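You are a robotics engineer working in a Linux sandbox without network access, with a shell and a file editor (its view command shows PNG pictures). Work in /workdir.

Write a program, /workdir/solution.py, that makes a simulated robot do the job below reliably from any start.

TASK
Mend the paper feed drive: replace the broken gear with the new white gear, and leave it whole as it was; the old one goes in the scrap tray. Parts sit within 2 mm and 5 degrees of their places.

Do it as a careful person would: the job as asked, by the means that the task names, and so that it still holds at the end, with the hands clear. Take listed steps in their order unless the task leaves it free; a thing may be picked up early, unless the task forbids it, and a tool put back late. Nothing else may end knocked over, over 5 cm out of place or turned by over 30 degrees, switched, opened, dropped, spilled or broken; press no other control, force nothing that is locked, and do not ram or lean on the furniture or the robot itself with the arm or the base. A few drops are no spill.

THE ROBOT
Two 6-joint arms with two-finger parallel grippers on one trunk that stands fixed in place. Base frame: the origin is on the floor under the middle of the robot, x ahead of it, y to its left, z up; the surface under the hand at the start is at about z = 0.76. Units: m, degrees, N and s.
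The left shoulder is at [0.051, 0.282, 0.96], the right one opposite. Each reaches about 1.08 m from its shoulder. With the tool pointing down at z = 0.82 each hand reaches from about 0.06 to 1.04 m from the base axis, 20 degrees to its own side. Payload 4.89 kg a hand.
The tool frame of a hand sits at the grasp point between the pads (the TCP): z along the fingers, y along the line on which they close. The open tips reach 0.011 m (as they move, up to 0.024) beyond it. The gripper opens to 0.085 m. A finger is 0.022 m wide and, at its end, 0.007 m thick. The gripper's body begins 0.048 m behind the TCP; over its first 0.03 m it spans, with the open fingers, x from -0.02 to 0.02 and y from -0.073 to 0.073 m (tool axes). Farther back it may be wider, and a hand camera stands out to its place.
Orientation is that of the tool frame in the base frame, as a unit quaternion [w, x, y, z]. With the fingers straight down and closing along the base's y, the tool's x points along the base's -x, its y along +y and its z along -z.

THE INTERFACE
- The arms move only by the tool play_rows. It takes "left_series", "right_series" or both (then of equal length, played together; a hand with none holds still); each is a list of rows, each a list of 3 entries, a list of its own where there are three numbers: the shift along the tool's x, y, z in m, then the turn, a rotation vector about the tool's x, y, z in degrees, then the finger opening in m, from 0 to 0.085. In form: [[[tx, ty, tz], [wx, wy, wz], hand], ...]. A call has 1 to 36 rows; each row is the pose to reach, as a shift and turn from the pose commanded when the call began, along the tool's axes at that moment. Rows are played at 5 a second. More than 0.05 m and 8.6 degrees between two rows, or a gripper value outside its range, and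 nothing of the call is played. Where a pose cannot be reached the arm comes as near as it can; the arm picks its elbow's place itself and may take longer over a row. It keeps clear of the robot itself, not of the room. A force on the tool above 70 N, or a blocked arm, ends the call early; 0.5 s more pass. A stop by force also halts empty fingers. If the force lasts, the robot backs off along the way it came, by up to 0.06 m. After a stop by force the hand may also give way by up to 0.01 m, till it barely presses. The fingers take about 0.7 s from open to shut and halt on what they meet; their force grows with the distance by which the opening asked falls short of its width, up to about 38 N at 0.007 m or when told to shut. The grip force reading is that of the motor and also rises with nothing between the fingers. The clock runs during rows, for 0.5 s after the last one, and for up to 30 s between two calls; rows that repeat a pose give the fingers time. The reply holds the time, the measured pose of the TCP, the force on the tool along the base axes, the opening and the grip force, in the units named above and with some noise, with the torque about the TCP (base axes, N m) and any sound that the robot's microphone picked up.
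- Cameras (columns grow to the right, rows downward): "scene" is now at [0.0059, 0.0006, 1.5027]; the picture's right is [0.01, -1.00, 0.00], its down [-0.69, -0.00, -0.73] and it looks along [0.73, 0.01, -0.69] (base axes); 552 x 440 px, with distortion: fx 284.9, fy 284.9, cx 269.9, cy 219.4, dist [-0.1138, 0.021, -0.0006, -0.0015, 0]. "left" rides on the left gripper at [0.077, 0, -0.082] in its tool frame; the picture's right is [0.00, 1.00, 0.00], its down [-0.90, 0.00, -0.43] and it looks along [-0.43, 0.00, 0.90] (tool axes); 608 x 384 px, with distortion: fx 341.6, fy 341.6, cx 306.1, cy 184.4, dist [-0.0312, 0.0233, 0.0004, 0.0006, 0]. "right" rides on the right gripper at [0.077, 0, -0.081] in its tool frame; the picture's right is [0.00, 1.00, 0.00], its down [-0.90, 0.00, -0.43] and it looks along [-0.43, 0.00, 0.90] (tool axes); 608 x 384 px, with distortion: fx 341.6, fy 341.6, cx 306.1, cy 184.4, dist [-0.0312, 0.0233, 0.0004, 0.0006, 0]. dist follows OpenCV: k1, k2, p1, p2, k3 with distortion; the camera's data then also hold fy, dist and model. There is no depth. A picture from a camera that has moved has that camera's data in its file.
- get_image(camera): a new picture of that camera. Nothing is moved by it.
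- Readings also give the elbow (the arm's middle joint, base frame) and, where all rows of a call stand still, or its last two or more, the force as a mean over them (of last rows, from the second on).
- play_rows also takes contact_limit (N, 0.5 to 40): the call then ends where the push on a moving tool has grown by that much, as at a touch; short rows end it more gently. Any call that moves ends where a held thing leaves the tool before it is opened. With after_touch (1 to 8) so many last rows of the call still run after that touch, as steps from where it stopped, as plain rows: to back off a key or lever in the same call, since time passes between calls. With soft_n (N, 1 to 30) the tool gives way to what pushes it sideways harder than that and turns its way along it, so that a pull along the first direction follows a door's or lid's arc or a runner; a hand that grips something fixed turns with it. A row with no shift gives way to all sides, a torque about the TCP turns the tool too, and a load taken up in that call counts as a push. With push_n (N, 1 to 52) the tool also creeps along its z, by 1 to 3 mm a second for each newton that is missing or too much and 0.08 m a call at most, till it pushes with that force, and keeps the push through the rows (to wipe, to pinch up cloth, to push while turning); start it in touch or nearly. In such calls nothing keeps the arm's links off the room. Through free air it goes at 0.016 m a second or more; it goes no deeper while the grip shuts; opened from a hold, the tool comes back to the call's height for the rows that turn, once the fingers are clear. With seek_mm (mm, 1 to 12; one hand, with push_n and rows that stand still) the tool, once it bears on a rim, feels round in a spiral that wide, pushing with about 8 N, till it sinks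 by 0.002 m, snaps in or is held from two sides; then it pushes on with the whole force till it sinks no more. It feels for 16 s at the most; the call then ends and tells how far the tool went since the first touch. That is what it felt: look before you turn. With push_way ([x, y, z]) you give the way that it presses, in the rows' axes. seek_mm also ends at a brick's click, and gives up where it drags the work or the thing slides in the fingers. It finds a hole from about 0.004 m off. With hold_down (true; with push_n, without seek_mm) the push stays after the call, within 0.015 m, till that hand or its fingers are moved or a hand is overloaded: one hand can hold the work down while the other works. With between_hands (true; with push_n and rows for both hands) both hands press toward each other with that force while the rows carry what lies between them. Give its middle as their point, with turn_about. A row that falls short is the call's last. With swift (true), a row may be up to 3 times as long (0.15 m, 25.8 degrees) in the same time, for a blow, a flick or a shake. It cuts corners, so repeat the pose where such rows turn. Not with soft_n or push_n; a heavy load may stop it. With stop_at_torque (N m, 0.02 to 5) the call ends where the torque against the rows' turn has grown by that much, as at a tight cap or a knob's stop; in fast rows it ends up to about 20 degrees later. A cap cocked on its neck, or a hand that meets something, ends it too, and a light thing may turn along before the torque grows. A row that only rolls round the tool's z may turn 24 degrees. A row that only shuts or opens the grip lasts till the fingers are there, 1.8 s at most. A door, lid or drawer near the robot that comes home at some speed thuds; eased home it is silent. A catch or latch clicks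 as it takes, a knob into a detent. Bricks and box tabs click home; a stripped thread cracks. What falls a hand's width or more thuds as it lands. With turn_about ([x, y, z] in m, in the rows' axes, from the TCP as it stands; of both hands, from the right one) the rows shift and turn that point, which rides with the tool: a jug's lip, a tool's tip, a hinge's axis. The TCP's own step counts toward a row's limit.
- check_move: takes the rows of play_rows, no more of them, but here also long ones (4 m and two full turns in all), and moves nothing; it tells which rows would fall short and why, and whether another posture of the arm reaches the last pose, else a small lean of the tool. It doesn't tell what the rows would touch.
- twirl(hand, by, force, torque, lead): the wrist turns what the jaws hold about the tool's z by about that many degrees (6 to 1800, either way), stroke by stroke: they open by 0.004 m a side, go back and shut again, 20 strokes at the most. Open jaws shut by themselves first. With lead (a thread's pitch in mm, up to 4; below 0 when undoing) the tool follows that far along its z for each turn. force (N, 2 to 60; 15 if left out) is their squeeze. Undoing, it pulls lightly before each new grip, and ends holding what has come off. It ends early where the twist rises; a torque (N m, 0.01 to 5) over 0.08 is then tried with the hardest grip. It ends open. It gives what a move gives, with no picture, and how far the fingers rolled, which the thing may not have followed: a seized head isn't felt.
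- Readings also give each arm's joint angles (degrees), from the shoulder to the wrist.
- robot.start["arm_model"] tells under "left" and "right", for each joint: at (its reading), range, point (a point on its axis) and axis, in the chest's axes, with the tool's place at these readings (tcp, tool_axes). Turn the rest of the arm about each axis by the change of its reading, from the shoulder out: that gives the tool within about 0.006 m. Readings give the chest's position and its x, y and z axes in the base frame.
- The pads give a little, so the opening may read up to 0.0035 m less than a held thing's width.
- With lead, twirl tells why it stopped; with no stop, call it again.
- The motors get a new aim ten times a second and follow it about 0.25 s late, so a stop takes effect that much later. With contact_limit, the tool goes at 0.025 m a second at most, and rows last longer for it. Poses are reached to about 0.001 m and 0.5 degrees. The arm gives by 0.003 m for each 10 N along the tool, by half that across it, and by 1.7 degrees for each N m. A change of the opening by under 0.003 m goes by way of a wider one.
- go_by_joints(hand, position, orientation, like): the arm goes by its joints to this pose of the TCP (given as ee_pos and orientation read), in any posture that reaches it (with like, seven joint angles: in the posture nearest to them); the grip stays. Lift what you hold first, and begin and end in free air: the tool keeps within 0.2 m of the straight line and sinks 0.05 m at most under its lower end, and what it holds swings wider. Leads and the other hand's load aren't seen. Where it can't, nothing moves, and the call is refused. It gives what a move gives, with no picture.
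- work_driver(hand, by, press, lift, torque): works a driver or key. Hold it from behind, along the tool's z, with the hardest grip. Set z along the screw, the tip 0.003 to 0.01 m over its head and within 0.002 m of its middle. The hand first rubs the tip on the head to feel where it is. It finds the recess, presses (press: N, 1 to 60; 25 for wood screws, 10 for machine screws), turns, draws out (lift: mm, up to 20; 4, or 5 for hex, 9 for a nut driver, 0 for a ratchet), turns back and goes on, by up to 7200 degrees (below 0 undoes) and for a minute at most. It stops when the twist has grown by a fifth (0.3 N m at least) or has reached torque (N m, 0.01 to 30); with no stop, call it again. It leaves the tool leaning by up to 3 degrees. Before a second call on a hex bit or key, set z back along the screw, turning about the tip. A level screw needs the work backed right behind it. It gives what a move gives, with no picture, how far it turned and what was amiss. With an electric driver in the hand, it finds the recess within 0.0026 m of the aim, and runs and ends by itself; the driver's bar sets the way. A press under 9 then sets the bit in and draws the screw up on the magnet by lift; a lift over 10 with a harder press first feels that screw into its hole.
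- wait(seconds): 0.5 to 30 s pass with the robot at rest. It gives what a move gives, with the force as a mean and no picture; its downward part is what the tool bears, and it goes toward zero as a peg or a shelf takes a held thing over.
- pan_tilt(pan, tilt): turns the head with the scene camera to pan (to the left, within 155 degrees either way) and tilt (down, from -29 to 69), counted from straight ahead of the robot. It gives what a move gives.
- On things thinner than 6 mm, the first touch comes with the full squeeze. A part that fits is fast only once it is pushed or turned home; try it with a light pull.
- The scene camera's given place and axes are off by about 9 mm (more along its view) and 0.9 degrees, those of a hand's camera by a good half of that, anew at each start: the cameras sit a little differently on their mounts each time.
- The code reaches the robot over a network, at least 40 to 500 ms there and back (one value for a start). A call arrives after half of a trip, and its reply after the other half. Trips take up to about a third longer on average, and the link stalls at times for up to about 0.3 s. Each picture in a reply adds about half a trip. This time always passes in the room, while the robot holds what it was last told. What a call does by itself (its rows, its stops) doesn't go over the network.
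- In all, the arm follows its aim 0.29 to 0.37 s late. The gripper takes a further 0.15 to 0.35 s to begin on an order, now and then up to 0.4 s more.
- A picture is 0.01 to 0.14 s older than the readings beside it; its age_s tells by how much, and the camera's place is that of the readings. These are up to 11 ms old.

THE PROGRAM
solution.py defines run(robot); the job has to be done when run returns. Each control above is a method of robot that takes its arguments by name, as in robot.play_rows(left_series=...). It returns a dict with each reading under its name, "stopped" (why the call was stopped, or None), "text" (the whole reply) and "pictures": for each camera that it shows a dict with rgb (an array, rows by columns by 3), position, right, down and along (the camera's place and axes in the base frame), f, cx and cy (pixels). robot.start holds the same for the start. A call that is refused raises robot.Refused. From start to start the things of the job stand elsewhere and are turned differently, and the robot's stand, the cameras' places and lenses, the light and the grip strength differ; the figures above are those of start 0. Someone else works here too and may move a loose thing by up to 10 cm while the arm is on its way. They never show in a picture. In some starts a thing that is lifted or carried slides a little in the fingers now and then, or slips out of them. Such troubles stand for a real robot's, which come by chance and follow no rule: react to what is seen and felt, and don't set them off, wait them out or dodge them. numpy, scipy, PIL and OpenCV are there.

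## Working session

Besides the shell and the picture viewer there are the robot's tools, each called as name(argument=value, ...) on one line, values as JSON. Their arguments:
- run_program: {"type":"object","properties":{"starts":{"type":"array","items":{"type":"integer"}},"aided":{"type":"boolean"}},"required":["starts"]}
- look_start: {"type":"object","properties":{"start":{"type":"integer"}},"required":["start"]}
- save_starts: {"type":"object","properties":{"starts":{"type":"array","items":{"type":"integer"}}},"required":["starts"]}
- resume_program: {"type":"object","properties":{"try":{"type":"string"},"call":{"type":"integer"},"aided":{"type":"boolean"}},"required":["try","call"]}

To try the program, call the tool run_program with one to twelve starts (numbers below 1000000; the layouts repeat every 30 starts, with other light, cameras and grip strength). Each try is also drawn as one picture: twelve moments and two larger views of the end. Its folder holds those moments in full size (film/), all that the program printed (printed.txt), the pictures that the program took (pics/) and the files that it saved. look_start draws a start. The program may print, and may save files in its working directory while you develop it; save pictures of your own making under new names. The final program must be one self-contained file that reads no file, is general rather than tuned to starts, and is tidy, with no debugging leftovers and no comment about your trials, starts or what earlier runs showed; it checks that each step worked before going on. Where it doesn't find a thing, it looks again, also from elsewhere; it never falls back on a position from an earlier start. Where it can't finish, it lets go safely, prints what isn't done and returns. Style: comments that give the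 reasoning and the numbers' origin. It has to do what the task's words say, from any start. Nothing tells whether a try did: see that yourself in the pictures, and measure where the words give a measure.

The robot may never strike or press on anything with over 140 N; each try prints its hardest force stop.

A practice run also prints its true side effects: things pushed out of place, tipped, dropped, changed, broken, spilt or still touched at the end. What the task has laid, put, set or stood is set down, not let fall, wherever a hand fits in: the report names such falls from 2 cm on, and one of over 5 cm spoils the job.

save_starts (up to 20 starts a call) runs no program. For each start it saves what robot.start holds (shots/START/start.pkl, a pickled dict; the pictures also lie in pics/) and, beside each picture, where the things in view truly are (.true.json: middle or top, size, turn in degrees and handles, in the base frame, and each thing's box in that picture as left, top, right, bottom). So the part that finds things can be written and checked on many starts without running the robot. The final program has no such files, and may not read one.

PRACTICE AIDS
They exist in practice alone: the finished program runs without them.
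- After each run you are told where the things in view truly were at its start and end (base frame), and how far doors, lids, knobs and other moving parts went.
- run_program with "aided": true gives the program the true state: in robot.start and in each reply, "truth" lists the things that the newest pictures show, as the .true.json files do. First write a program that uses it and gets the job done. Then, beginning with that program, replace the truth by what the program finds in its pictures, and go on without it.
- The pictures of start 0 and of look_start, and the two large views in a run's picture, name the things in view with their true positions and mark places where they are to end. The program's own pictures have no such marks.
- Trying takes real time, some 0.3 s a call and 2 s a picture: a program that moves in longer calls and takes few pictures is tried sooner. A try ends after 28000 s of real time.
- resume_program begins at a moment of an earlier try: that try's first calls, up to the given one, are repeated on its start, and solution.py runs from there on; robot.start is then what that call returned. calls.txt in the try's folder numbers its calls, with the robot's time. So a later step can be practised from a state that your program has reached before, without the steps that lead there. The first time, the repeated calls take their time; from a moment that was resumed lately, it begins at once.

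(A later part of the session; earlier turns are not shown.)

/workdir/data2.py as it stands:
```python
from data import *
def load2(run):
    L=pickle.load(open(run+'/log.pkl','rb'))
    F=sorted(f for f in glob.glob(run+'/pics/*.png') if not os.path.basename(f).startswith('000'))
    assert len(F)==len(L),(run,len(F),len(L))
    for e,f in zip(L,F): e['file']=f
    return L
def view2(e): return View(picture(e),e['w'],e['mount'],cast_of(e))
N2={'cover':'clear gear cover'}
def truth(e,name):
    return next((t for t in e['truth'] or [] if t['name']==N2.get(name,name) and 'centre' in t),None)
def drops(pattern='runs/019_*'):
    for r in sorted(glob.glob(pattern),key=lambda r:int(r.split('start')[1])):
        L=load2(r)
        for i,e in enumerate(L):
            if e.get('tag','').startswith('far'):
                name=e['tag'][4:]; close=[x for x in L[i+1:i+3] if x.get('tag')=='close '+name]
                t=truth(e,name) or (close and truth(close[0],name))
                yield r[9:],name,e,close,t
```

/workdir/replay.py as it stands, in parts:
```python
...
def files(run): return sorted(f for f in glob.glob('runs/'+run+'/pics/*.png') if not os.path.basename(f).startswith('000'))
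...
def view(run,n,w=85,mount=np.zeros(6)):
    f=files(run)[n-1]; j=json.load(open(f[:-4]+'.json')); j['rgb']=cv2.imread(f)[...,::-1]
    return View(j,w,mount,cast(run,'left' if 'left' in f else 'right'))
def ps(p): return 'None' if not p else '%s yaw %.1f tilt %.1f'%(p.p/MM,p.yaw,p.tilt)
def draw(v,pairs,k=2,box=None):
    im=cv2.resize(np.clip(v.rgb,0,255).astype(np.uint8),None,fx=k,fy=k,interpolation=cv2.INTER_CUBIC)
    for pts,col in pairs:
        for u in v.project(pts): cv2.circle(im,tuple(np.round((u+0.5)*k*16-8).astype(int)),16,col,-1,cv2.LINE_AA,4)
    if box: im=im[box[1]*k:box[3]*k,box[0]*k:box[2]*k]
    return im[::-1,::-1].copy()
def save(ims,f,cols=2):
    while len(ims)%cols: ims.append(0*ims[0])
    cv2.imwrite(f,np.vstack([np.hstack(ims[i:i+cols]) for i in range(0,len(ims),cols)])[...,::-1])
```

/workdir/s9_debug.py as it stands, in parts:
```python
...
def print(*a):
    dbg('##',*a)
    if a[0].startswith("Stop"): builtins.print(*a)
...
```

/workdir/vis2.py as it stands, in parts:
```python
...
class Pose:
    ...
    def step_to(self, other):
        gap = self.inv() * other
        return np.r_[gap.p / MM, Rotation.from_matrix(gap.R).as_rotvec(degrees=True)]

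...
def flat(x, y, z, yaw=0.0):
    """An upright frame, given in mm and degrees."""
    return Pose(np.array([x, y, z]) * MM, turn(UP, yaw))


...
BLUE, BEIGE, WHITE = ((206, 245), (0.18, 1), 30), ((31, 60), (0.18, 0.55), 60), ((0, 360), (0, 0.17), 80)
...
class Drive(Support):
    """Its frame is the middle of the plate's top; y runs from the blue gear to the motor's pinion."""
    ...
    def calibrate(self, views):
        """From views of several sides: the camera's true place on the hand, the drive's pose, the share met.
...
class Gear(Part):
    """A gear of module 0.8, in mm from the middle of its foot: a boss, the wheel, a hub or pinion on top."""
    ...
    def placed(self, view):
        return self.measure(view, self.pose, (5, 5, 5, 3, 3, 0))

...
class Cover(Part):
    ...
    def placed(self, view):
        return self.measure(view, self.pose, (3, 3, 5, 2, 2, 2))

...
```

run_program(starts=[2010,2011,2012,2013,2014,2015,2016,2017,2018,2019])

```text
start 2010: the program ran to its end; ended at 226 s after 110 calls; force stops 0; side effects: none; picture: runs/058_start2010/film.png
truly, at the start (base frame, m): black gear middle [0.79, 0.043, 0.81], turned -90.0 degrees; white gear middle [0.672, 0.172, 0.777], turned -71.0 degrees; blue gear middle [0.79, -0.012, 0.816], turned -90.0 degrees; clear gear cover middle [0.79, 0.02, 0.82], turned -90.0 degrees; broken gear middle [0.79, 0.016, 0.814], turned -90.0 degrees; scrap tray top [0.721, -0.245, 0.764], turned -92.0 degrees; gear peg board middle [0.695, 0.22, 0.768], turned -71.0 degrees; leaflet middle [0.98, 0.199, 0.893], turned -98.0 degrees; scrap tray middle [0.721, -0.245, 0.772], turned -92.0 degrees
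truly, at the end (base frame, m): black gear middle [0.79, 0.043, 0.81], turned -90.0 degrees; white gear middle [0.79, 0.017, 0.814], turned -75.0 degrees; blue gear middle [0.79, -0.012, 0.817], turned -90.0 degrees; clear gear cover middle [0.79, 0.02, 0.82], turned -90.0 degrees; broken gear middle [0.721, -0.243, 0.775], turned -92.0 degrees; scrap tray top [0.721, -0.245, 0.764], turned -92.0 degrees
Done: find the things.
Done: take the cover off.
Done: take the blue gear off.
Done: scrap the broken gear.
Done: fit the white gear.
Done: refit the blue gear.
Done: refit the cover.
Done: check the scrap tray.

start 2011: the program ran to its end; ended at 243 s after 107 calls; force stops 0; side effects: none; picture: runs/058_start2011/film.png
truly, at the start (base frame, m): black gear middle [0.74, 0.143, 0.81], turned -90.0 degrees; white gear middle [0.669, 0.334, 0.777], turned -68.0 degrees; blue gear middle [0.74, 0.088, 0.816], turned -90.0 degrees; clear gear cover middle [0.74, 0.12, 0.82], turned -90.0 degrees; broken gear middle [0.74, 0.116, 0.814], turned -90.0 degrees; scrap tray top [0.647, -0.141, 0.764], turned -112.0 degrees; gear peg board middle [0.69, 0.384, 0.768], turned -68.0 degrees; scrap tray middle [0.647, -0.141, 0.772], turned -112.0 degrees; leaflet middle [0.934, 0.282, 0.893], turned -92.0 degrees
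truly, at the end (base frame, m): black gear middle [0.74, 0.143, 0.81], turned -90.0 degrees; white gear middle [0.74, 0.116, 0.814], turned -76.0 degrees; blue gear middle [0.74, 0.088, 0.816], turned -90.0 degrees; clear gear cover middle [0.74, 0.12, 0.82], turned -90.0 degrees; broken gear middle [0.647, -0.14, 0.775], turned -97.0 degrees; scrap tray top [0.647, -0.141, 0.764], turned -112.0 degrees; gear peg board middle [0.689, 0.384, 0.768], turned -68.0 degrees
Done: find the things.
Done: take the cover off.
Done: take the blue gear off.
Done: scrap the broken gear.
Done: fit the white gear.
Done: refit the blue gear.
Done: refit the cover.
Done: check the scrap tray.

start 2012: the program ran to its end; ended at 246 s after 118 calls; force stops 0; side effects: none; picture: runs/058_start2012/film.png
truly, at the start (base frame, m): black gear middle [0.84, -0.007, 0.81], turned -90.0 degrees; white gear middle [0.74, 0.186, 0.777], turned -78.0 degrees; blue gear middle [0.84, -0.062, 0.816], turned -90.0 degrees; clear gear cover middle [0.84, -0.03, 0.82], turned -90.0 degrees; broken gear middle [0.84, -0.034, 0.814], turned -90.0 degrees; scrap tray top [0.786, -0.324, 0.764], turned -109.0 degrees; scrap tray middle [0.786, -0.324, 0.772], turned -109.0 degrees; gear peg board middle [0.769, 0.231, 0.768], turned -78.0 degrees
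truly, at the end (base frame, m): black gear middle [0.84, -0.007, 0.81], turned -90.0 degrees; white gear middle [0.84, -0.034, 0.814], turned -76.0 degrees; blue gear middle [0.84, -0.062, 0.816], turned -80.0 degrees; clear gear cover middle [0.84, -0.03, 0.82], turned -90.0 degrees; broken gear middle [0.785, -0.323, 0.775], turned -94.0 degrees; scrap tray top [0.786, -0.324, 0.764], turned -109.0 degrees
Done: find the things.
Done: take the cover off.
Done: take the blue gear off.
Done: scrap the broken gear.
Done: fit the white gear.
Done: refit the blue gear.
Done: refit the cover.
Done: check the scrap tray.

start 2013: the program ran to its end; ended at 236 s after 114 calls; force stops 0; side effects: none; picture: runs/058_start2013/film.png
truly, at the start (base frame, m): black gear middle [0.79, 0.143, 0.81], turned -90.0 degrees; white gear middle [0.689, 0.349, 0.777], turned -90.0 degrees; blue gear middle [0.79, 0.088, 0.816], turned -90.0 degrees; clear gear cover middle [0.79, 0.12, 0.82], turned -90.0 degrees; broken gear middle [0.79, 0.116, 0.814], turned -90.0 degrees; scrap tray top [0.699, 0.119, 0.767], turned 0.0 degrees; gear peg board middle [0.728, 0.387, 0.768], turned -90.0 degrees; scrap tray middle [0.698, 0.119, 0.775], turned 0.0 degrees; leaflet middle [0.977, 0.27, 0.893], turned -87.0 degrees
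truly, at the end (base frame, m): black gear middle [0.79, 0.143, 0.81], turned -90.0 degrees; white gear middle [0.79, 0.116, 0.814], turned -89.0 degrees; blue gear middle [0.79, 0.087, 0.816], turned -89.0 degrees; clear gear cover middle [0.79, 0.12, 0.82], turned -90.0 degrees; broken gear middle [0.697, 0.12, 0.778], turned -90.0 degrees; scrap tray top [0.699, 0.118, 0.767], turned 0.0 degrees; gear peg board middle [0.727, 0.387, 0.768], turned -90.0 degrees
Done: find the things.
Done: take the cover off.
Done: take the blue gear off.
Done: scrap the broken gear.
Done: fit the white gear.
Done: refit the blue gear.
Done: refit the cover.
Done: check the scrap tray.

start 2014: the program ran to its end; ended at 263 s after 105 calls; force stops 0; side effects: none; picture: runs/058_start2014/film.png
truly, at the start (base frame, m): black gear middle [0.84, -0.007, 0.81], turned -90.0 degrees; white gear middle [0.735, 0.212, 0.777], turned -120.0 degrees; blue gear middle [0.84, -0.062, 0.816], turned -90.0 degrees; clear gear cover middle [0.84, -0.03, 0.82], turned -90.0 degrees; broken gear middle [0.84, -0.034, 0.814], turned -90.0 degrees; scrap tray top [0.737, -0.04, 0.767], turned -129.0 degrees; scrap tray middle [0.736, -0.04, 0.775], turned -129.0 degrees; gear peg board middle [0.787, 0.226, 0.768], turned -120.0 degrees
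truly, at the end (base frame, m): black gear middle [0.84, -0.007, 0.81], turned -90.0 degrees; white gear middle [0.84, -0.033, 0.814], turned -120.0 degrees; blue gear middle [0.84, -0.062, 0.816], turned -90.0 degrees; clear gear cover middle [0.84, -0.03, 0.82], turned -90.0 degrees; broken gear middle [0.734, -0.039, 0.778], turned -84.0 degrees; scrap tray top [0.737, -0.04, 0.767], turned -129.0 degrees
Done: find the things.
Done: take the cover off.
Done: take the blue gear off.
Done: scrap the broken gear.
Done: fit the white gear.
Done: refit the blue gear.
Done: refit the cover.
Done: check the scrap tray.

start 2015: the program ran to its end; ended at 349 s after 147 calls; force stops 0; side effects: none; picture: runs/058_start2015/film.png
truly, at the start (base frame, m): black gear middle [0.79, -0.007, 0.81], turned -90.0 degrees; white gear middle [0.628, 0.17, 0.777], turned -93.0 degrees; blue gear middle [0.79, -0.062, 0.816], turned -90.0 degrees; clear gear cover middle [0.79, -0.03, 0.82], turned -90.0 degrees; broken gear middle [0.79, -0.034, 0.814], turned -90.0 degrees; scrap tray top [0.692, -0.289, 0.764], turned -70.0 degrees; gear peg board middle [0.668, 0.206, 0.768], turned -93.0 degrees; scrap tray middle [0.692, -0.289, 0.772], turned -70.0 degrees; leaflet middle [0.944, 0.081, 0.893], turned -88.0 degrees
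truly, at the end (base frame, m): black gear middle [0.79, -0.007, 0.81], turned -90.0 degrees; white gear middle [0.79, -0.034, 0.814], turned -99.0 degrees; blue gear middle [0.79, -0.062, 0.816], turned 115.0 degrees; clear gear cover middle [0.79, -0.03, 0.82], turned -90.0 degrees; broken gear middle [0.692, -0.288, 0.775], turned -85.0 degrees; scrap tray top [0.692, -0.289, 0.764], turned -70.0 degrees; scrap tray middle [0.692, -0.289, 0.772], turned -70.0 degrees
Done: find the things.
Done: take the cover off.
Going on from a fresh look: the blue gear slipped out of the fingers.
Going on from a fresh look: the peg board has moved.
Done: take the blue gear off.
Done: scrap the broken gear.
Done: fit the white gear.
Done: refit the blue gear.
Going on from a fresh look: the cover has moved.
Done: refit the cover.
Done: check the scrap tray.

start 2016: the program ran to its end; ended at 232 s after 108 calls; force stops 0; side effects: none; picture: runs/058_start2016/film.png
truly, at the start (base frame, m): black gear middle [0.79, 0.143, 0.81], turned -90.0 degrees; white gear middle [0.677, 0.357, 0.777], turned -94.0 degrees; blue gear middle [0.79, 0.088, 0.816], turned -90.0 degrees; clear gear cover middle [0.79, 0.12, 0.82], turned -90.0 degrees; broken gear middle [0.79, 0.116, 0.814], turned -90.0 degrees; scrap tray top [0.695, 0.033, 0.767], turned 58.0 degrees; gear peg board middle [0.718, 0.392, 0.768], turned -94.0 degrees; scrap tray middle [0.695, 0.033, 0.775], turned 58.0 degrees
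truly, at the end (base frame, m): black gear middle [0.79, 0.143, 0.81], turned -90.0 degrees; white gear middle [0.79, 0.116, 0.814], turned -89.0 degrees; blue gear middle [0.79, 0.087, 0.816], turned -90.0 degrees; clear gear cover middle [0.79, 0.12, 0.82], turned -90.0 degrees; broken gear middle [0.693, 0.033, 0.778], turned -92.0 degrees; scrap tray top [0.695, 0.033, 0.767], turned 58.0 degrees; gear peg board middle [0.719, 0.392, 0.768], turned -94.0 degrees
Done: find the things.
Done: take the cover off.
Done: take the blue gear off.
Done: scrap the broken gear.
Done: fit the white gear.
Done: refit the blue gear.
Done: refit the cover.
Done: check the scrap tray.

start 2017: the program ran to its end; ended at 273 s after 108 calls; force stops 0; side effects: none; picture: runs/058_start2017/film.png
truly, at the start (base frame, m): black gear middle [0.84, 0.143, 0.81], turned -90.0 degrees; white gear middle [0.716, 0.352, 0.777], turned -108.0 degrees; blue gear middle [0.84, 0.088, 0.816], turned -90.0 degrees; clear gear cover middle [0.84, 0.12, 0.82], turned -90.0 degrees; broken gear middle [0.84, 0.116, 0.814], turned -90.0 degrees; scrap tray top [0.745, -0.08, 0.764], turned -94.0 degrees; scrap tray middle [0.745, -0.08, 0.772], turned -94.0 degrees; gear peg board middle [0.764, 0.376, 0.768], turned -108.0 degrees
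truly, at the end (base frame, m): black gear middle [0.84, 0.143, 0.81], turned -90.0 degrees; white gear middle [0.84, 0.116, 0.814], turned -104.0 degrees; blue gear middle [0.84, 0.088, 0.816], turned -90.0 degrees; clear gear cover middle [0.84, 0.12, 0.82], turned -90.0 degrees; broken gear middle [0.746, -0.08, 0.775], turned -93.0 degrees; scrap tray top [0.745, -0.08, 0.764], turned -94.0 degrees; gear peg board middle [0.765, 0.377, 0.768], turned -108.0 degrees
Done: find the things.
Done: take the cover off.
Done: take the blue gear off.
Done: scrap the broken gear.
Done: fit the white gear.
Done: refit the blue gear.
Done: refit the cover.
Done: check the scrap tray.

start 2018: the program ran to its end; ended at 263 s after 111 calls; force stops 0; side effects: none; picture: runs/058_start2018/film.png
truly, at the start (base frame, m): black gear middle [0.74, 0.143, 0.81], turned -90.0 degrees; white gear middle [0.645, 0.377, 0.777], turned -123.0 degrees; blue gear middle [0.74, 0.088, 0.816], turned -90.0 degrees; clear gear cover middle [0.74, 0.12, 0.82], turned -90.0 degrees; broken gear middle [0.74, 0.116, 0.814], turned -90.0 degrees; scrap tray top [0.725, -0.111, 0.764], turned -105.0 degrees; gear peg board middle [0.698, 0.388, 0.768], turned -123.0 degrees; leaflet middle [0.926, 0.323, 0.893], turned -86.0 degrees; scrap tray middle [0.725, -0.111, 0.772], turned -105.0 degrees
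truly, at the end (base frame, m): black gear middle [0.74, 0.143, 0.81], turned -90.0 degrees; white gear middle [0.74, 0.116, 0.814], turned -119.0 degrees; blue gear middle [0.74, 0.087, 0.816], turned -90.0 degrees; clear gear cover middle [0.74, 0.12, 0.82], turned -90.0 degrees; broken gear middle [0.725, -0.111, 0.775], turned -93.0 degrees; scrap tray top [0.725, -0.111, 0.764], turned -105.0 degrees; gear peg board middle [0.697, 0.389, 0.768], turned -124.0 degrees
Done: find the things.
Done: take the cover off.
Done: take the blue gear off.
Done: scrap the broken gear.
Done: fit the white gear.
Done: refit the blue gear.
Done: refit the cover.
Done: check the scrap tray.

start 2019: the program ran to its end; ended at 242 s after 111 calls; force stops 0; side effects: none; picture: runs/058_start2019/film.png
truly, at the start (base frame, m): black gear middle [0.84, 0.043, 0.81], turned -90.0 degrees; white gear middle [0.75, 0.242, 0.777], turned -104.0 degrees; blue gear middle [0.84, -0.012, 0.816], turned -90.0 degrees; clear gear cover middle [0.84, 0.02, 0.82], turned -90.0 degrees; broken gear middle [0.84, 0.016, 0.814], turned -90.0 degrees; scrap tray top [0.728, 0.047, 0.767], turned 120.0 degrees; scrap tray middle [0.728, 0.047, 0.775], turned 120.0 degrees; gear peg board middle [0.797, 0.27, 0.768], turned -104.0 degrees; printer module middle [0.958, -0.319, 0.779], turned 88.0 degrees
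truly, at the end (base frame, m): black gear middle [0.84, 0.043, 0.81], turned -90.0 degrees; white gear middle [0.84, 0.017, 0.814], turned -105.0 degrees; blue gear middle [0.84, -0.012, 0.816], turned -90.0 degrees; clear gear cover middle [0.84, 0.02, 0.82], turned -90.0 degrees; broken gear middle [0.727, 0.047, 0.778], turned -90.0 degrees; scrap tray top [0.728, 0.047, 0.767], turned 120.0 degrees
Done: find the things.
Done: take the cover off.
Done: take the blue gear off.
Done: scrap the broken gear.
Done: fit the white gear.
Done: refit the blue gear.
Done: refit the cover.
Done: check the scrap tray.
```

run_program(starts=[2020,2021,2022,2023,2024,2025,2026,2027,2028,2029])

```text
start 2020: the program ran to its end; ended at 239 s after 105 calls; force stops 0; side effects: none; picture: runs/059_start2020/film.png
truly, at the start (base frame, m): black gear middle [0.74, 0.043, 0.81], turned -90.0 degrees; white gear middle [0.656, 0.214, 0.777], turned -98.0 degrees; blue gear middle [0.74, -0.012, 0.816], turned -90.0 degrees; clear gear cover middle [0.74, 0.02, 0.82], turned -90.0 degrees; broken gear middle [0.74, 0.016, 0.814], turned -90.0 degrees; scrap tray top [0.643, -0.192, 0.764], turned -61.0 degrees; scrap tray middle [0.643, -0.192, 0.772], turned -61.0 degrees; gear peg board middle [0.699, 0.246, 0.768], turned -98.0 degrees
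truly, at the end (base frame, m): black gear middle [0.74, 0.043, 0.81], turned -90.0 degrees; white gear middle [0.74, 0.017, 0.814], turned -103.0 degrees; blue gear middle [0.74, -0.013, 0.816], turned -91.0 degrees; clear gear cover middle [0.74, 0.02, 0.82], turned -90.0 degrees; broken gear middle [0.643, -0.192, 0.775], turned -91.0 degrees; scrap tray top [0.643, -0.192, 0.764], turned -61.0 degrees
Done: find the things.
Done: take the cover off.
Done: take the blue gear off.
Done: scrap the broken gear.
Done: fit the white gear.
Done: refit the blue gear.
Done: refit the cover.
Done: check the scrap tray.

start 2021: the program ran to its end; ended at 246 s after 113 calls; force stops 0; side effects: none; picture: runs/059_start2021/film.png
truly, at the start (base frame, m): black gear middle [0.79, 0.093, 0.81], turned -90.0 degrees; white gear middle [0.708, 0.236, 0.777], turned -79.0 degrees; blue gear middle [0.79, 0.038, 0.816], turned -90.0 degrees; clear gear cover middle [0.79, 0.07, 0.82], turned -90.0 degrees; broken gear middle [0.79, 0.066, 0.814], turned -90.0 degrees; scrap tray top [0.759, -0.228, 0.764], turned -107.0 degrees; gear peg board middle [0.737, 0.281, 0.768], turned -79.0 degrees; scrap tray middle [0.759, -0.228, 0.772], turned -107.0 degrees; leaflet middle [0.968, 0.251, 0.893], turned -86.0 degrees; printer module middle [0.908, -0.269, 0.779], turned 88.0 degrees; small module board middle [0.927, -0.269, 0.786], turned 88.0 degrees; printer module middle [0.909, -0.349, 0.779], turned 88.0 degrees; small module board middle [0.928, -0.35, 0.786], turned 88.0 degrees
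truly, at the end (base frame, m): black gear middle [0.79, 0.093, 0.81], turned -90.0 degrees; white gear middle [0.79, 0.066, 0.814], turned -75.0 degrees; blue gear middle [0.79, 0.037, 0.816], turned -91.0 degrees; clear gear cover middle [0.79, 0.07, 0.82], turned -90.0 degrees; broken gear middle [0.757, -0.228, 0.775], turned -92.0 degrees; scrap tray top [0.759, -0.228, 0.764], turned -107.0 degrees
Done: find the things.
Done: take the cover off.
Done: take the blue gear off.
Done: scrap the broken gear.
Done: fit the white gear.
Done: refit the blue gear.
Done: refit the cover.
Done: check the scrap tray.

start 2022: the program ran to its end; ended at 217 s after 105 calls; force stops 0; side effects: none; picture: runs/059_start2022/film.png
truly, at the start (base frame, m): black gear middle [0.84, -0.057, 0.81], turned -90.0 degrees; white gear middle [0.748, 0.127, 0.777], turned -103.0 degrees; blue gear middle [0.84, -0.112, 0.816], turned -90.0 degrees; clear gear cover middle [0.84, -0.08, 0.82], turned -90.0 degrees; broken gear middle [0.84, -0.084, 0.814], turned -90.0 degrees; scrap tray top [0.746, -0.056, 0.767], turned -50.0 degrees; printer module middle [0.958, -0.419, 0.779], turned 88.0 degrees; small module board middle [0.977, -0.419, 0.786], turned 88.0 degrees; printer module middle [0.959, -0.499, 0.779], turned 88.0 degrees; gear peg board middle [0.794, 0.156, 0.768], turned -103.0 degrees; small module board middle [0.978, -0.5, 0.786], turned 88.0 degrees; scrap tray middle [0.746, -0.056, 0.776], turned -50.0 degrees; printer module middle [1.026, -0.42, 0.779], turned 89.0 degrees; small module board middle [1.045, -0.421, 0.786], turned 89.0 degrees; printer module middle [1.025, -0.5, 0.779], turned 90.0 degrees; small module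 board middle [1.045, -0.5, 0.786], turned 90.0 degrees
truly, at the end (base frame, m): black gear middle [0.84, -0.057, 0.81], turned -90.0 degrees; white gear middle [0.84, -0.084, 0.814], turned -105.0 degrees; blue gear middle [0.84, -0.112, 0.816], turned -89.0 degrees; clear gear cover middle [0.84, -0.08, 0.82], turned -90.0 degrees; broken gear middle [0.745, -0.055, 0.778], turned -96.0 degrees; scrap tray top [0.746, -0.056, 0.767], turned -50.0 degrees
Done: find the things.
Done: take the cover off.
Done: take the blue gear off.
Done: scrap the broken gear.
Done: fit the white gear.
Done: refit the blue gear.
Done: refit the cover.
Done: check the scrap tray.

start 2023: the program ran to its end; ended at 241 s after 116 calls; force stops 0; side effects: none; picture: runs/059_start2023/film.png
truly, at the start (base frame, m): black gear middle [0.84, 0.143, 0.81], turned -90.0 degrees; white gear middle [0.714, 0.325, 0.777], turned -115.0 degrees; blue gear middle [0.84, 0.088, 0.816], turned -90.0 degrees; clear gear cover middle [0.84, 0.12, 0.82], turned -90.0 degrees; broken gear middle [0.84, 0.116, 0.814], turned -90.0 degrees; scrap tray top [0.736, -0.062, 0.764], turned -68.0 degrees; scrap tray middle [0.736, -0.062, 0.772], turned -68.0 degrees; printer module middle [0.958, -0.219, 0.779], turned 88.0 degrees; small module board middle [0.977, -0.219, 0.786], turned 88.0 degrees; printer module middle [0.959, -0.299, 0.779], turned 88.0 degrees; gear peg board middle [0.765, 0.343, 0.768], turned -115.0 degrees; small module board middle [0.978, -0.3, 0.786], turned 88.0 degrees
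truly, at the end (base frame, m): black gear middle [0.84, 0.143, 0.81], turned -90.0 degrees; white gear middle [0.84, 0.116, 0.814], turned -123.0 degrees; blue gear middle [0.84, 0.087, 0.816], turned -90.0 degrees; clear gear cover middle [0.84, 0.12, 0.82], turned -90.0 degrees; broken gear middle [0.737, -0.06, 0.775], turned -82.0 degrees; scrap tray top [0.736, -0.062, 0.764], turned -68.0 degrees; gear peg board middle [0.763, 0.345, 0.768], turned -115.0 degrees
Done: find the things.
Done: take the cover off.
Done: take the blue gear off.
Done: scrap the broken gear.
Done: fit the white gear.
Done: refit the blue gear.
Done: refit the cover.
Done: check the scrap tray.

start 2024: the program ran to its end; ended at 217 s after 105 calls; force stops 0; side effects: none; picture: runs/059_start2024/film.png
truly, at the start (base frame, m): black gear middle [0.89, -0.057, 0.81], turned -90.0 degrees; white gear middle [0.749, 0.11, 0.777], turned -117.0 degrees; blue gear middle [0.89, -0.112, 0.816], turned -90.0 degrees; clear gear cover middle [0.89, -0.08, 0.82], turned -90.0 degrees; broken gear middle [0.89, -0.084, 0.814], turned -90.0 degrees; scrap tray top [0.814, -0.284, 0.764], turned -59.0 degrees; gear peg board middle [0.8, 0.127, 0.768], turned -117.0 degrees; scrap tray middle [0.814, -0.284, 0.772], turned -59.0 degrees
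truly, at the end (base frame, m): black gear middle [0.89, -0.057, 0.81], turned -90.0 degrees; white gear middle [0.89, -0.083, 0.814], turned -120.0 degrees; blue gear middle [0.89, -0.112, 0.816], turned -90.0 degrees; clear gear cover middle [0.89, -0.08, 0.82], turned -90.0 degrees; broken gear middle [0.814, -0.281, 0.775], turned -89.0 degrees; scrap tray top [0.814, -0.284, 0.764], turned -59.0 degrees
Done: find the things.
Done: take the cover off.
Done: take the blue gear off.
Done: scrap the broken gear.
Done: fit the white gear.
Done: refit the blue gear.
Done: refit the cover.
Done: check the scrap tray.

start 2025: the program ran to its end; ended at 410 s after 171 calls; force stops 0; side effects: none; picture: runs/059_start2025/film.png
truly, at the start (base frame, m): black gear middle [0.74, -0.007, 0.81], turned -90.0 degrees; white gear middle [0.624, 0.2, 0.777], turned -107.0 degrees; blue gear middle [0.74, -0.062, 0.816], turned -90.0 degrees; clear gear cover middle [0.74, -0.03, 0.82], turned -90.0 degrees; broken gear middle [0.74, -0.034, 0.814], turned -90.0 degrees; scrap tray top [0.648, -0.181, 0.764], turned -65.0 degrees; printer module middle [0.858, -0.369, 0.779], turned 88.0 degrees; small module board middle [0.877, -0.369, 0.786], turned 88.0 degrees; printer module middle [0.859, -0.449, 0.779], turned 88.0 degrees; small module board middle [0.878, -0.45, 0.786], turned 88.0 degrees; scrap tray middle [0.648, -0.181, 0.772], turned -65.0 degrees; printer module middle [0.926, -0.37, 0.779], turned 89.0 degrees; printer module middle [0.925, -0.45, 0.779], turned 90.0 degrees; small module board middle [0.945, -0.371, 0.786], turned 89.0 degrees; gear peg board middle [0.672, 0.225, 0.768], turned -107.0 degrees; small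 module board middle [0.945, -0.45, 0.786], turned 90.0 degrees
truly, at the end (base frame, m): black gear middle [0.74, -0.007, 0.81], turned -90.0 degrees; white gear middle [0.74, -0.034, 0.814], turned -105.0 degrees; blue gear middle [0.74, -0.062, 0.816], turned 12.0 degrees; clear gear cover middle [0.74, -0.03, 0.82], turned -90.0 degrees; broken gear middle [0.649, -0.181, 0.775], turned -102.0 degrees; scrap tray top [0.648, -0.181, 0.764], turned -65.0 degrees
Done: find the things.
Done: take the cover off.
Done: take the blue gear off.
Done: scrap the broken gear.
Done: fit the white gear.
Going on from a fresh look: the blue gear slipped out of the fingers.
Going on from a fresh look: the blue gear has moved.
Done: refit the blue gear.
Done: refit the cover.
Done: check the scrap tray.

start 2026: the program ran to its end; ended at 232 s after 109 calls; force stops 0; side effects: none; picture: runs/059_start2026/film.png
truly, at the start (base frame, m): black gear middle [0.79, 0.043, 0.81], turned -90.0 degrees; white gear middle [0.738, 0.181, 0.777], turned -69.0 degrees; blue gear middle [0.79, -0.012, 0.816], turned -90.0 degrees; clear gear cover middle [0.79, 0.02, 0.82], turned -90.0 degrees; broken gear middle [0.79, 0.016, 0.814], turned -90.0 degrees; scrap tray top [0.699, -0.235, 0.764], turned -90.0 degrees; scrap tray middle [0.699, -0.235, 0.772], turned -90.0 degrees; printer module middle [0.908, -0.319, 0.779], turned 88.0 degrees; small module board middle [0.927, -0.319, 0.786], turned 88.0 degrees; printer module middle [0.909, -0.399, 0.779], turned 88.0 degrees; gear peg board middle [0.76, 0.23, 0.768], turned -69.0 degrees; small module board middle [0.928, -0.4, 0.786], turned 88.0 degrees; printer module middle [0.976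, -0.32, 0.779], turned 89.0 degrees; printer module middle [0.975, -0.4, 0.779], turned 90.0 degrees; small module board middle [0.995, -0.321, 0.786], turned 89.0 degrees; small module board middle [0.995, -0.4, 0.786], turned 90.0 degrees
truly, at the end (base frame, m): black gear middle [0.79, 0.043, 0.81], turned -90.0 degrees; white gear middle [0.79, 0.016, 0.814], turned -76.0 degrees; blue gear middle [0.79, -0.012, 0.816], turned -90.0 degrees; clear gear cover middle [0.79, 0.02, 0.82], turned -90.0 degrees; broken gear middle [0.698, -0.234, 0.775], turned -90.0 degrees; scrap tray top [0.699, -0.235, 0.764], turned -90.0 degrees
Done: find the things.
Done: take the cover off.
Done: take the blue gear off.
Done: scrap the broken gear.
Done: fit the white gear.
Done: refit the blue gear.
Done: refit the cover.
Done: check the scrap tray.

start 2027: the program ran to its end; ended at 271 s after 119 calls; force stops 0; side effects: none; picture: runs/059_start2027/film.png
truly, at the start (base frame, m): black gear middle [0.84, -0.007, 0.81], turned -90.0 degrees; white gear middle [0.759, 0.108, 0.777], turned -83.0 degrees; blue gear middle [0.84, -0.062, 0.816], turned -90.0 degrees; clear gear cover middle [0.84, -0.03, 0.82], turned -90.0 degrees; broken gear middle [0.84, -0.034, 0.814], turned -90.0 degrees; scrap tray top [0.785, -0.301, 0.764], turned -119.0 degrees; gear peg board middle [0.792, 0.151, 0.768], turned -83.0 degrees; leaflet middle [1.012, 0.141, 0.893], turned -87.0 degrees
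truly, at the end (base frame, m): black gear middle [0.84, -0.007, 0.81], turned -90.0 degrees; blue gear middle [0.84, -0.062, 0.816], turned -90.0 degrees; clear gear cover middle [0.84, -0.03, 0.82], turned -90.0 degrees; broken gear middle [0.784, -0.301, 0.775], turned -89.0 degrees; scrap tray top [0.785, -0.301, 0.764], turned -119.0 degrees
Done: find the things.
Done: take the cover off.
Done: take the blue gear off.
Done: scrap the broken gear.
Done: fit the white gear.
Done: refit the blue gear.
Done: refit the cover.
Done: check the scrap tray.

start 2028: the program ran to its end; ended at 240 s after 104 calls; force stops 0; side effects: none; picture: runs/059_start2028/film.png
truly, at the start (base frame, m): black gear middle [0.84, -0.007, 0.81], turned -90.0 degrees; white gear middle [0.685, 0.148, 0.777], turned -104.0 degrees; blue gear middle [0.84, -0.062, 0.816], turned -90.0 degrees; clear gear cover middle [0.84, -0.03, 0.82], turned -90.0 degrees; broken gear middle [0.84, -0.034, 0.814], turned -90.0 degrees; scrap tray top [0.794, -0.296, 0.764], turned -121.0 degrees; gear peg board middle [0.731, 0.176, 0.768], turned -104.0 degrees
truly, at the end (base frame, m): black gear middle [0.84, -0.007, 0.81], turned -90.0 degrees; white gear middle [0.84, -0.034, 0.814], turned -105.0 degrees; blue gear middle [0.84, -0.063, 0.816], turned -89.0 degrees; clear gear cover middle [0.84, -0.03, 0.82], turned -90.0 degrees; broken gear middle [0.792, -0.296, 0.775], turned -91.0 degrees; scrap tray top [0.794, -0.296, 0.764], turned -121.0 degrees
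Done: find the things.
Done: take the cover off.
Done: take the blue gear off.
Done: scrap the broken gear.
Done: fit the white gear.
Done: refit the blue gear.
Done: refit the cover.
Done: check the scrap tray.

start 2029: the program ran to its end; ended at 226 s after 107 calls; force stops 0; side effects: none; picture: runs/059_start2029/film.png
truly, at the start (base frame, m): black gear middle [0.79, 0.043, 0.81], turned -90.0 degrees; white gear middle [0.651, 0.242, 0.777], turned -107.0 degrees; blue gear middle [0.79, -0.012, 0.816], turned -90.0 degrees; clear gear cover middle [0.79, 0.02, 0.82], turned -90.0 degrees; broken gear middle [0.79, 0.016, 0.814], turned -90.0 degrees; scrap tray top [0.685, -0.056, 0.764], turned 103.0 degrees; scrap tray middle [0.685, -0.056, 0.772], turned 103.0 degrees; gear peg board middle [0.698, 0.267, 0.768], turned -107.0 degrees
truly, at the end (base frame, m): black gear middle [0.79, 0.043, 0.81], turned -90.0 degrees; white gear middle [0.79, 0.017, 0.814], turned -105.0 degrees; blue gear middle [0.79, -0.012, 0.816], turned -90.0 degrees; clear gear cover middle [0.79, 0.02, 0.82], turned -90.0 degrees; broken gear middle [0.684, -0.056, 0.775], turned -92.0 degrees; scrap tray top [0.685, -0.056, 0.764], turned 103.0 degrees; gear peg board middle [0.698, 0.267, 0.768], turned -107.0 degrees
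Done: find the things.
Done: take the cover off.
Done: take the blue gear off.
Done: scrap the broken gear.
Done: fit the white gear.
Done: refit the blue gear.
Done: refit the cover.
Done: check the scrap tray.
```

```bash
cd /workdir; cmp solution.py old/clean_057.py && echo "solution is the clean build"; ls runs/059_start2027/pics/*.png | wc -l; ls runs/059_start2027/pics/*.png | tail -12; ls runs/059_start2027 runs/059_start2027/film; cat crop.py
```

```text
solution is the clean build
30
runs/059_start2027/pics/070_right.png
runs/059_start2027/pics/079_right.png
runs/059_start2027/pics/085_right.png
runs/059_start2027/pics/089_right.png
runs/059_start2027/pics/097_right.png
runs/059_start2027/pics/107_right.png
runs/059_start2027/pics/109_right.png
runs/059_start2027/pics/118_right.png
runs/059_start2027/pics/127_right.png
runs/059_start2027/pics/130_right.png
runs/059_start2027/pics/140_right.png
runs/059_start2027/pics/148_right.png
runs/059_start2027:
calls.txt
film
film.png
pics
printed.txt
solution.py

runs/059_start2027/film:
00_0s.png
01_21s.png
02_43s.png
03_59s.png
04_82s.png
05_100s.png
06_118s.png
07_145s.png
08_173s.png
09_195s.png
10_234s.png
11_271s.png
from data2 import *
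from replay import save,draw
import sys
ims=[]
for a in sys.argv[1:]:
    run,name,*ns=a.split(':'); L=load2(glob.glob('runs/'+run.replace('/','_start'))[0]); name=name.replace('_',' ')
    for n in ns:
        e=L[int(n)-1]; v=view2(e); t=next(truth(x,name) for x in L[int(n)-1::-1] if truth(x,name))
        u=np.clip(v.project(np.array(t['centre'])).astype(int),70,(538,314)); ims.append(draw(v,[],2,(u[0]-70,u[1]-70,u[0]+70,u[1]+70)))
save(ims,'pics/z1.png',5)
```

View /workdir/runs/059_start2027/film.png

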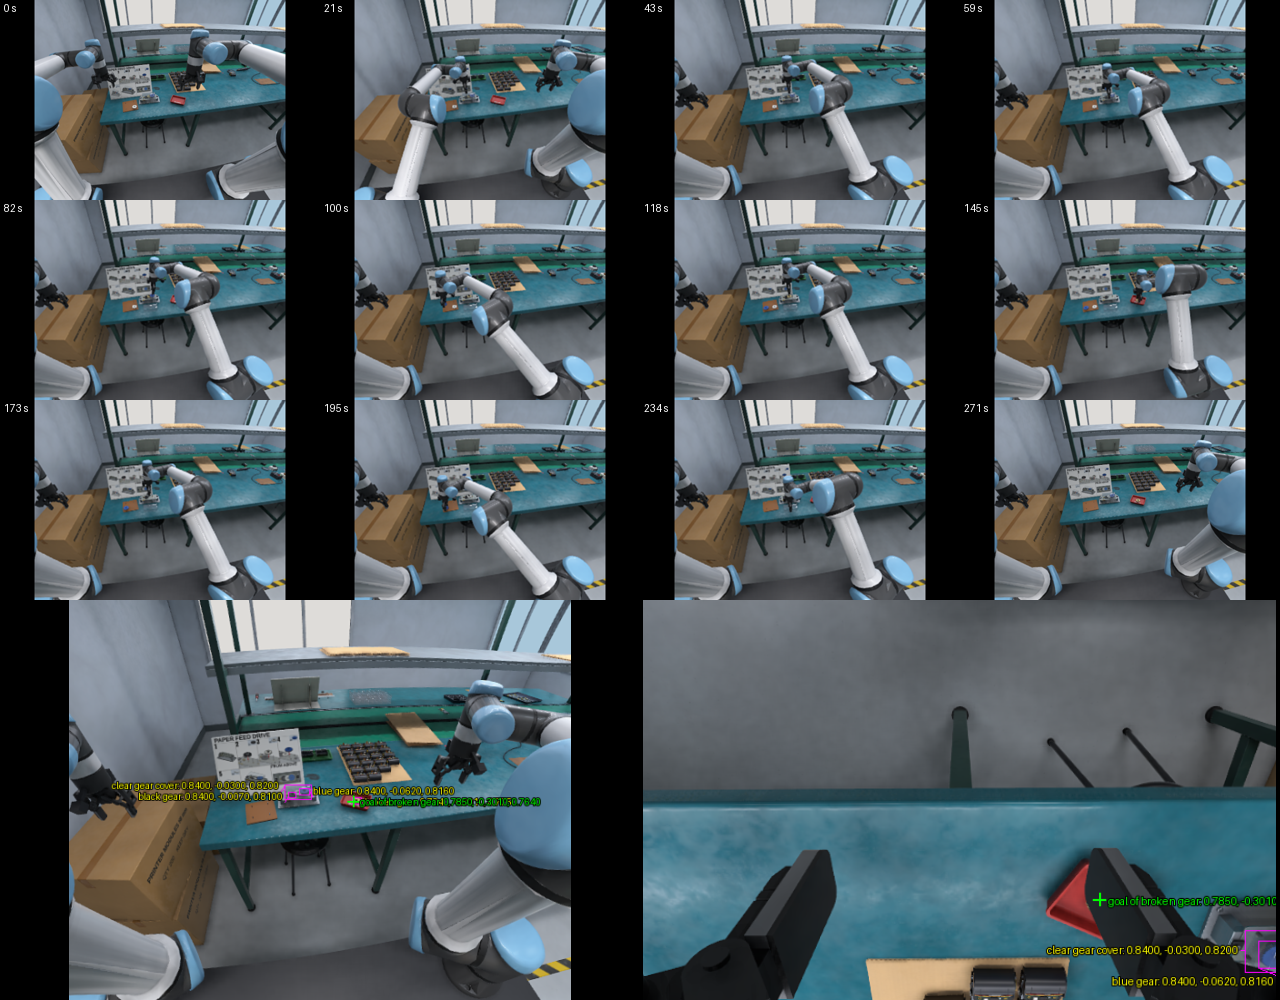

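```bash
cd /workdir; cat > t_end.py <<'EOF'
from replay import *
# close-ups of 2027, and the white gear's place measured against the drive in the same picture
run='059_start2027'; F=files(run); N=len(F)
ims=[]
for n in (N-6,N-3,N-1,N):
    v=view(run,n,52); ims.append(draw(v,[],1.3))
white=Gear("white gear", WHITE, 50, 6.8, 11.7, 22)
d=Drive(); d.pose=flat(840,-30,802,0)
V=[view(run,n) for n in range(1,N+1) if 'right' in F[n-1]][1:5]
mount,pose,share=d.calibrate(V); print('mount',mount,'drive',ps(pose),round(share,2))
for n in range(N-8,N+1):
    v=view(run,n,52,mount); white.pose=pose*Drive.MIDDLE
    p,s=white.placed(v); print(n,os.path.basename(F[n-1]),'share %.2f'%s,'off seat',(pose*Drive.MIDDLE).step_to(p))
save(ims,'pics/z1.png',2)
EOF
python3 t_end.py 2>&1 | tail -14
```

```text
mount [ 0.3  2.9 -3.9 -0.0  0.2  0.1] drive [840.2 -30.9 802.0] yaw 0.3 tilt 0.0 0.77
19 089_right.png share 0.00 off seat [ 4.5 -1.9  4.4  2.7  0.1  0.0]
20 097_right.png share 0.00 off seat [-2.1  4.6 -0.1  2.8  6.8  0.2]
21 107_right.png share 0.90 off seat [ 0.1 -0.0  0.5 -0.0  0.1 -0.0]
22 109_right.png share 0.00 off seat [-1.2 -4.1 -1.7  1.0 -3.0 -0.0]
23 118_right.png share 0.00 off seat [ 4.3 -1.0 -3.3 -1.6  1.4 -0.0]
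24 127_right.png share 0.65 off seat [-0.0  1.0  0.2  0.1 -0.9 -0.0]
25 130_right.png share 0.00 off seat [ 1.3  0.4  1.4  0.1 -0.2 -0.0]
26 140_right.png share 0.60 off seat [ 0.3  1.1 -1.1  1.0 -2.6 -0.0]
27 148_right.png share 0.35 off seat [-1.0  2.2 -3.6 -2.3  3.7 -0.1]
```

View /workdir/pics/z1.png

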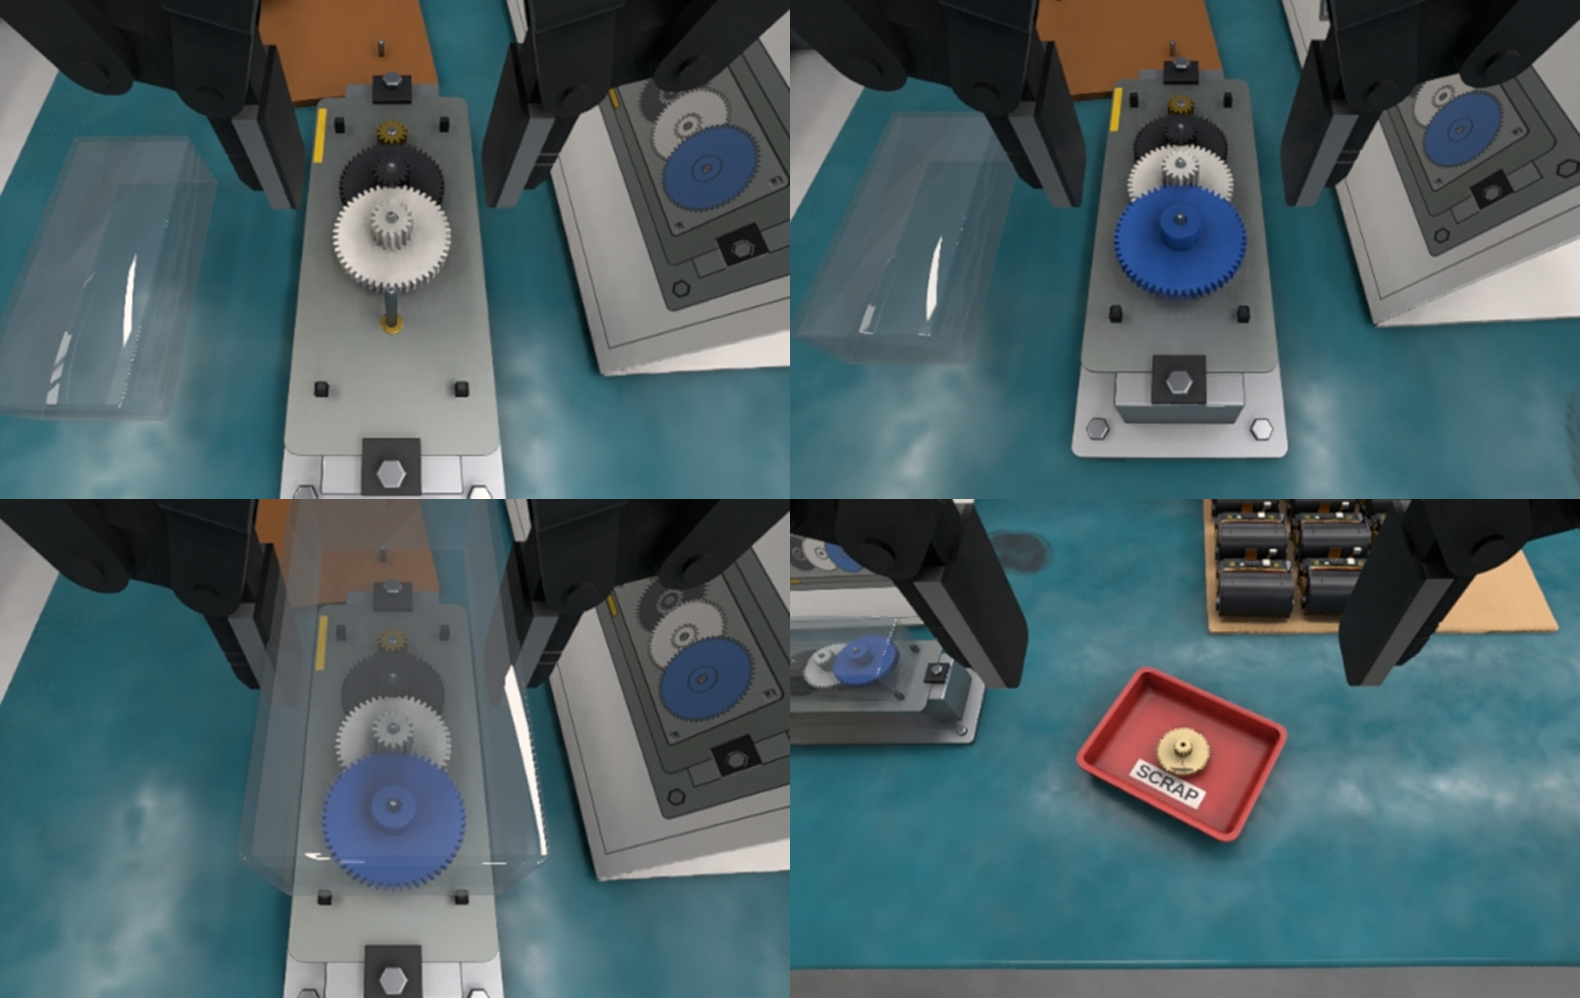

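```bash
cd /workdir; python3 - <<'EOF'
import cv2,glob,numpy as np
ims=[]
for r in ('058_start2015','059_start2025'):
    F=sorted(glob.glob(f'runs/{r}/pics/*.png'))
    ims.append(np.hstack([cv2.imread(f)[::-1,::-1] for f in (F[-2],F[-1])]))
cv2.imwrite('pics/z2.png',np.vstack(ims))
EOF
grep -L "check the scrap tray" runs/05[789]_start*/printed.txt; grep -H "Going on\|Stopping\|not clear" runs/05[789]_start*/printed.txt
```

```text
runs/058_start2015/printed.txt:Going on from a fresh look: the blue gear slipped out of the fingers.
runs/058_start2015/printed.txt:Going on from a fresh look: the peg board has moved.
runs/058_start2015/printed.txt:Going on from a fresh look: the cover has moved.
runs/059_start2025/printed.txt:Going on from a fresh look: the blue gear slipped out of the fingers.
runs/059_start2025/printed.txt:Going on from a fresh look: the blue gear has moved.
```

View /workdir/pics/z2.png

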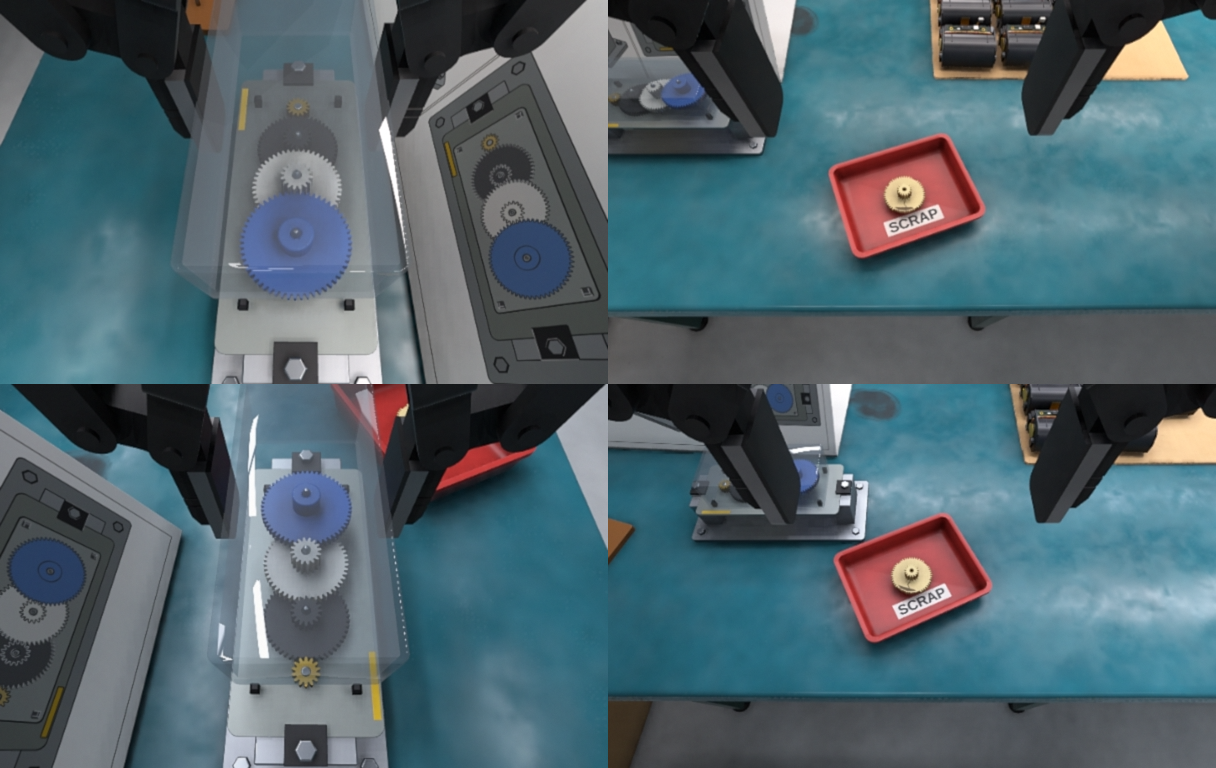

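```bash
cd /workdir; cmp solution.py runs/059_start2029/solution.py && echo "same as the tried program"; grep -n -i "trial\|earlier\|debug\|practice\|truth\|TODO" solution.py; grep -n "print(" solution.py
```

```text
same as the tried program
1308:                print(f"Going on from a fresh look: {setback}.")
1513:            print(f"Done: {name}.")
1516:        print(f"Stopping: {trouble}. Not done: {', '.join(name for name, _ in to_do)}.")
1520:        print(f"The hand is not clear of the bench: {trouble}.")
```

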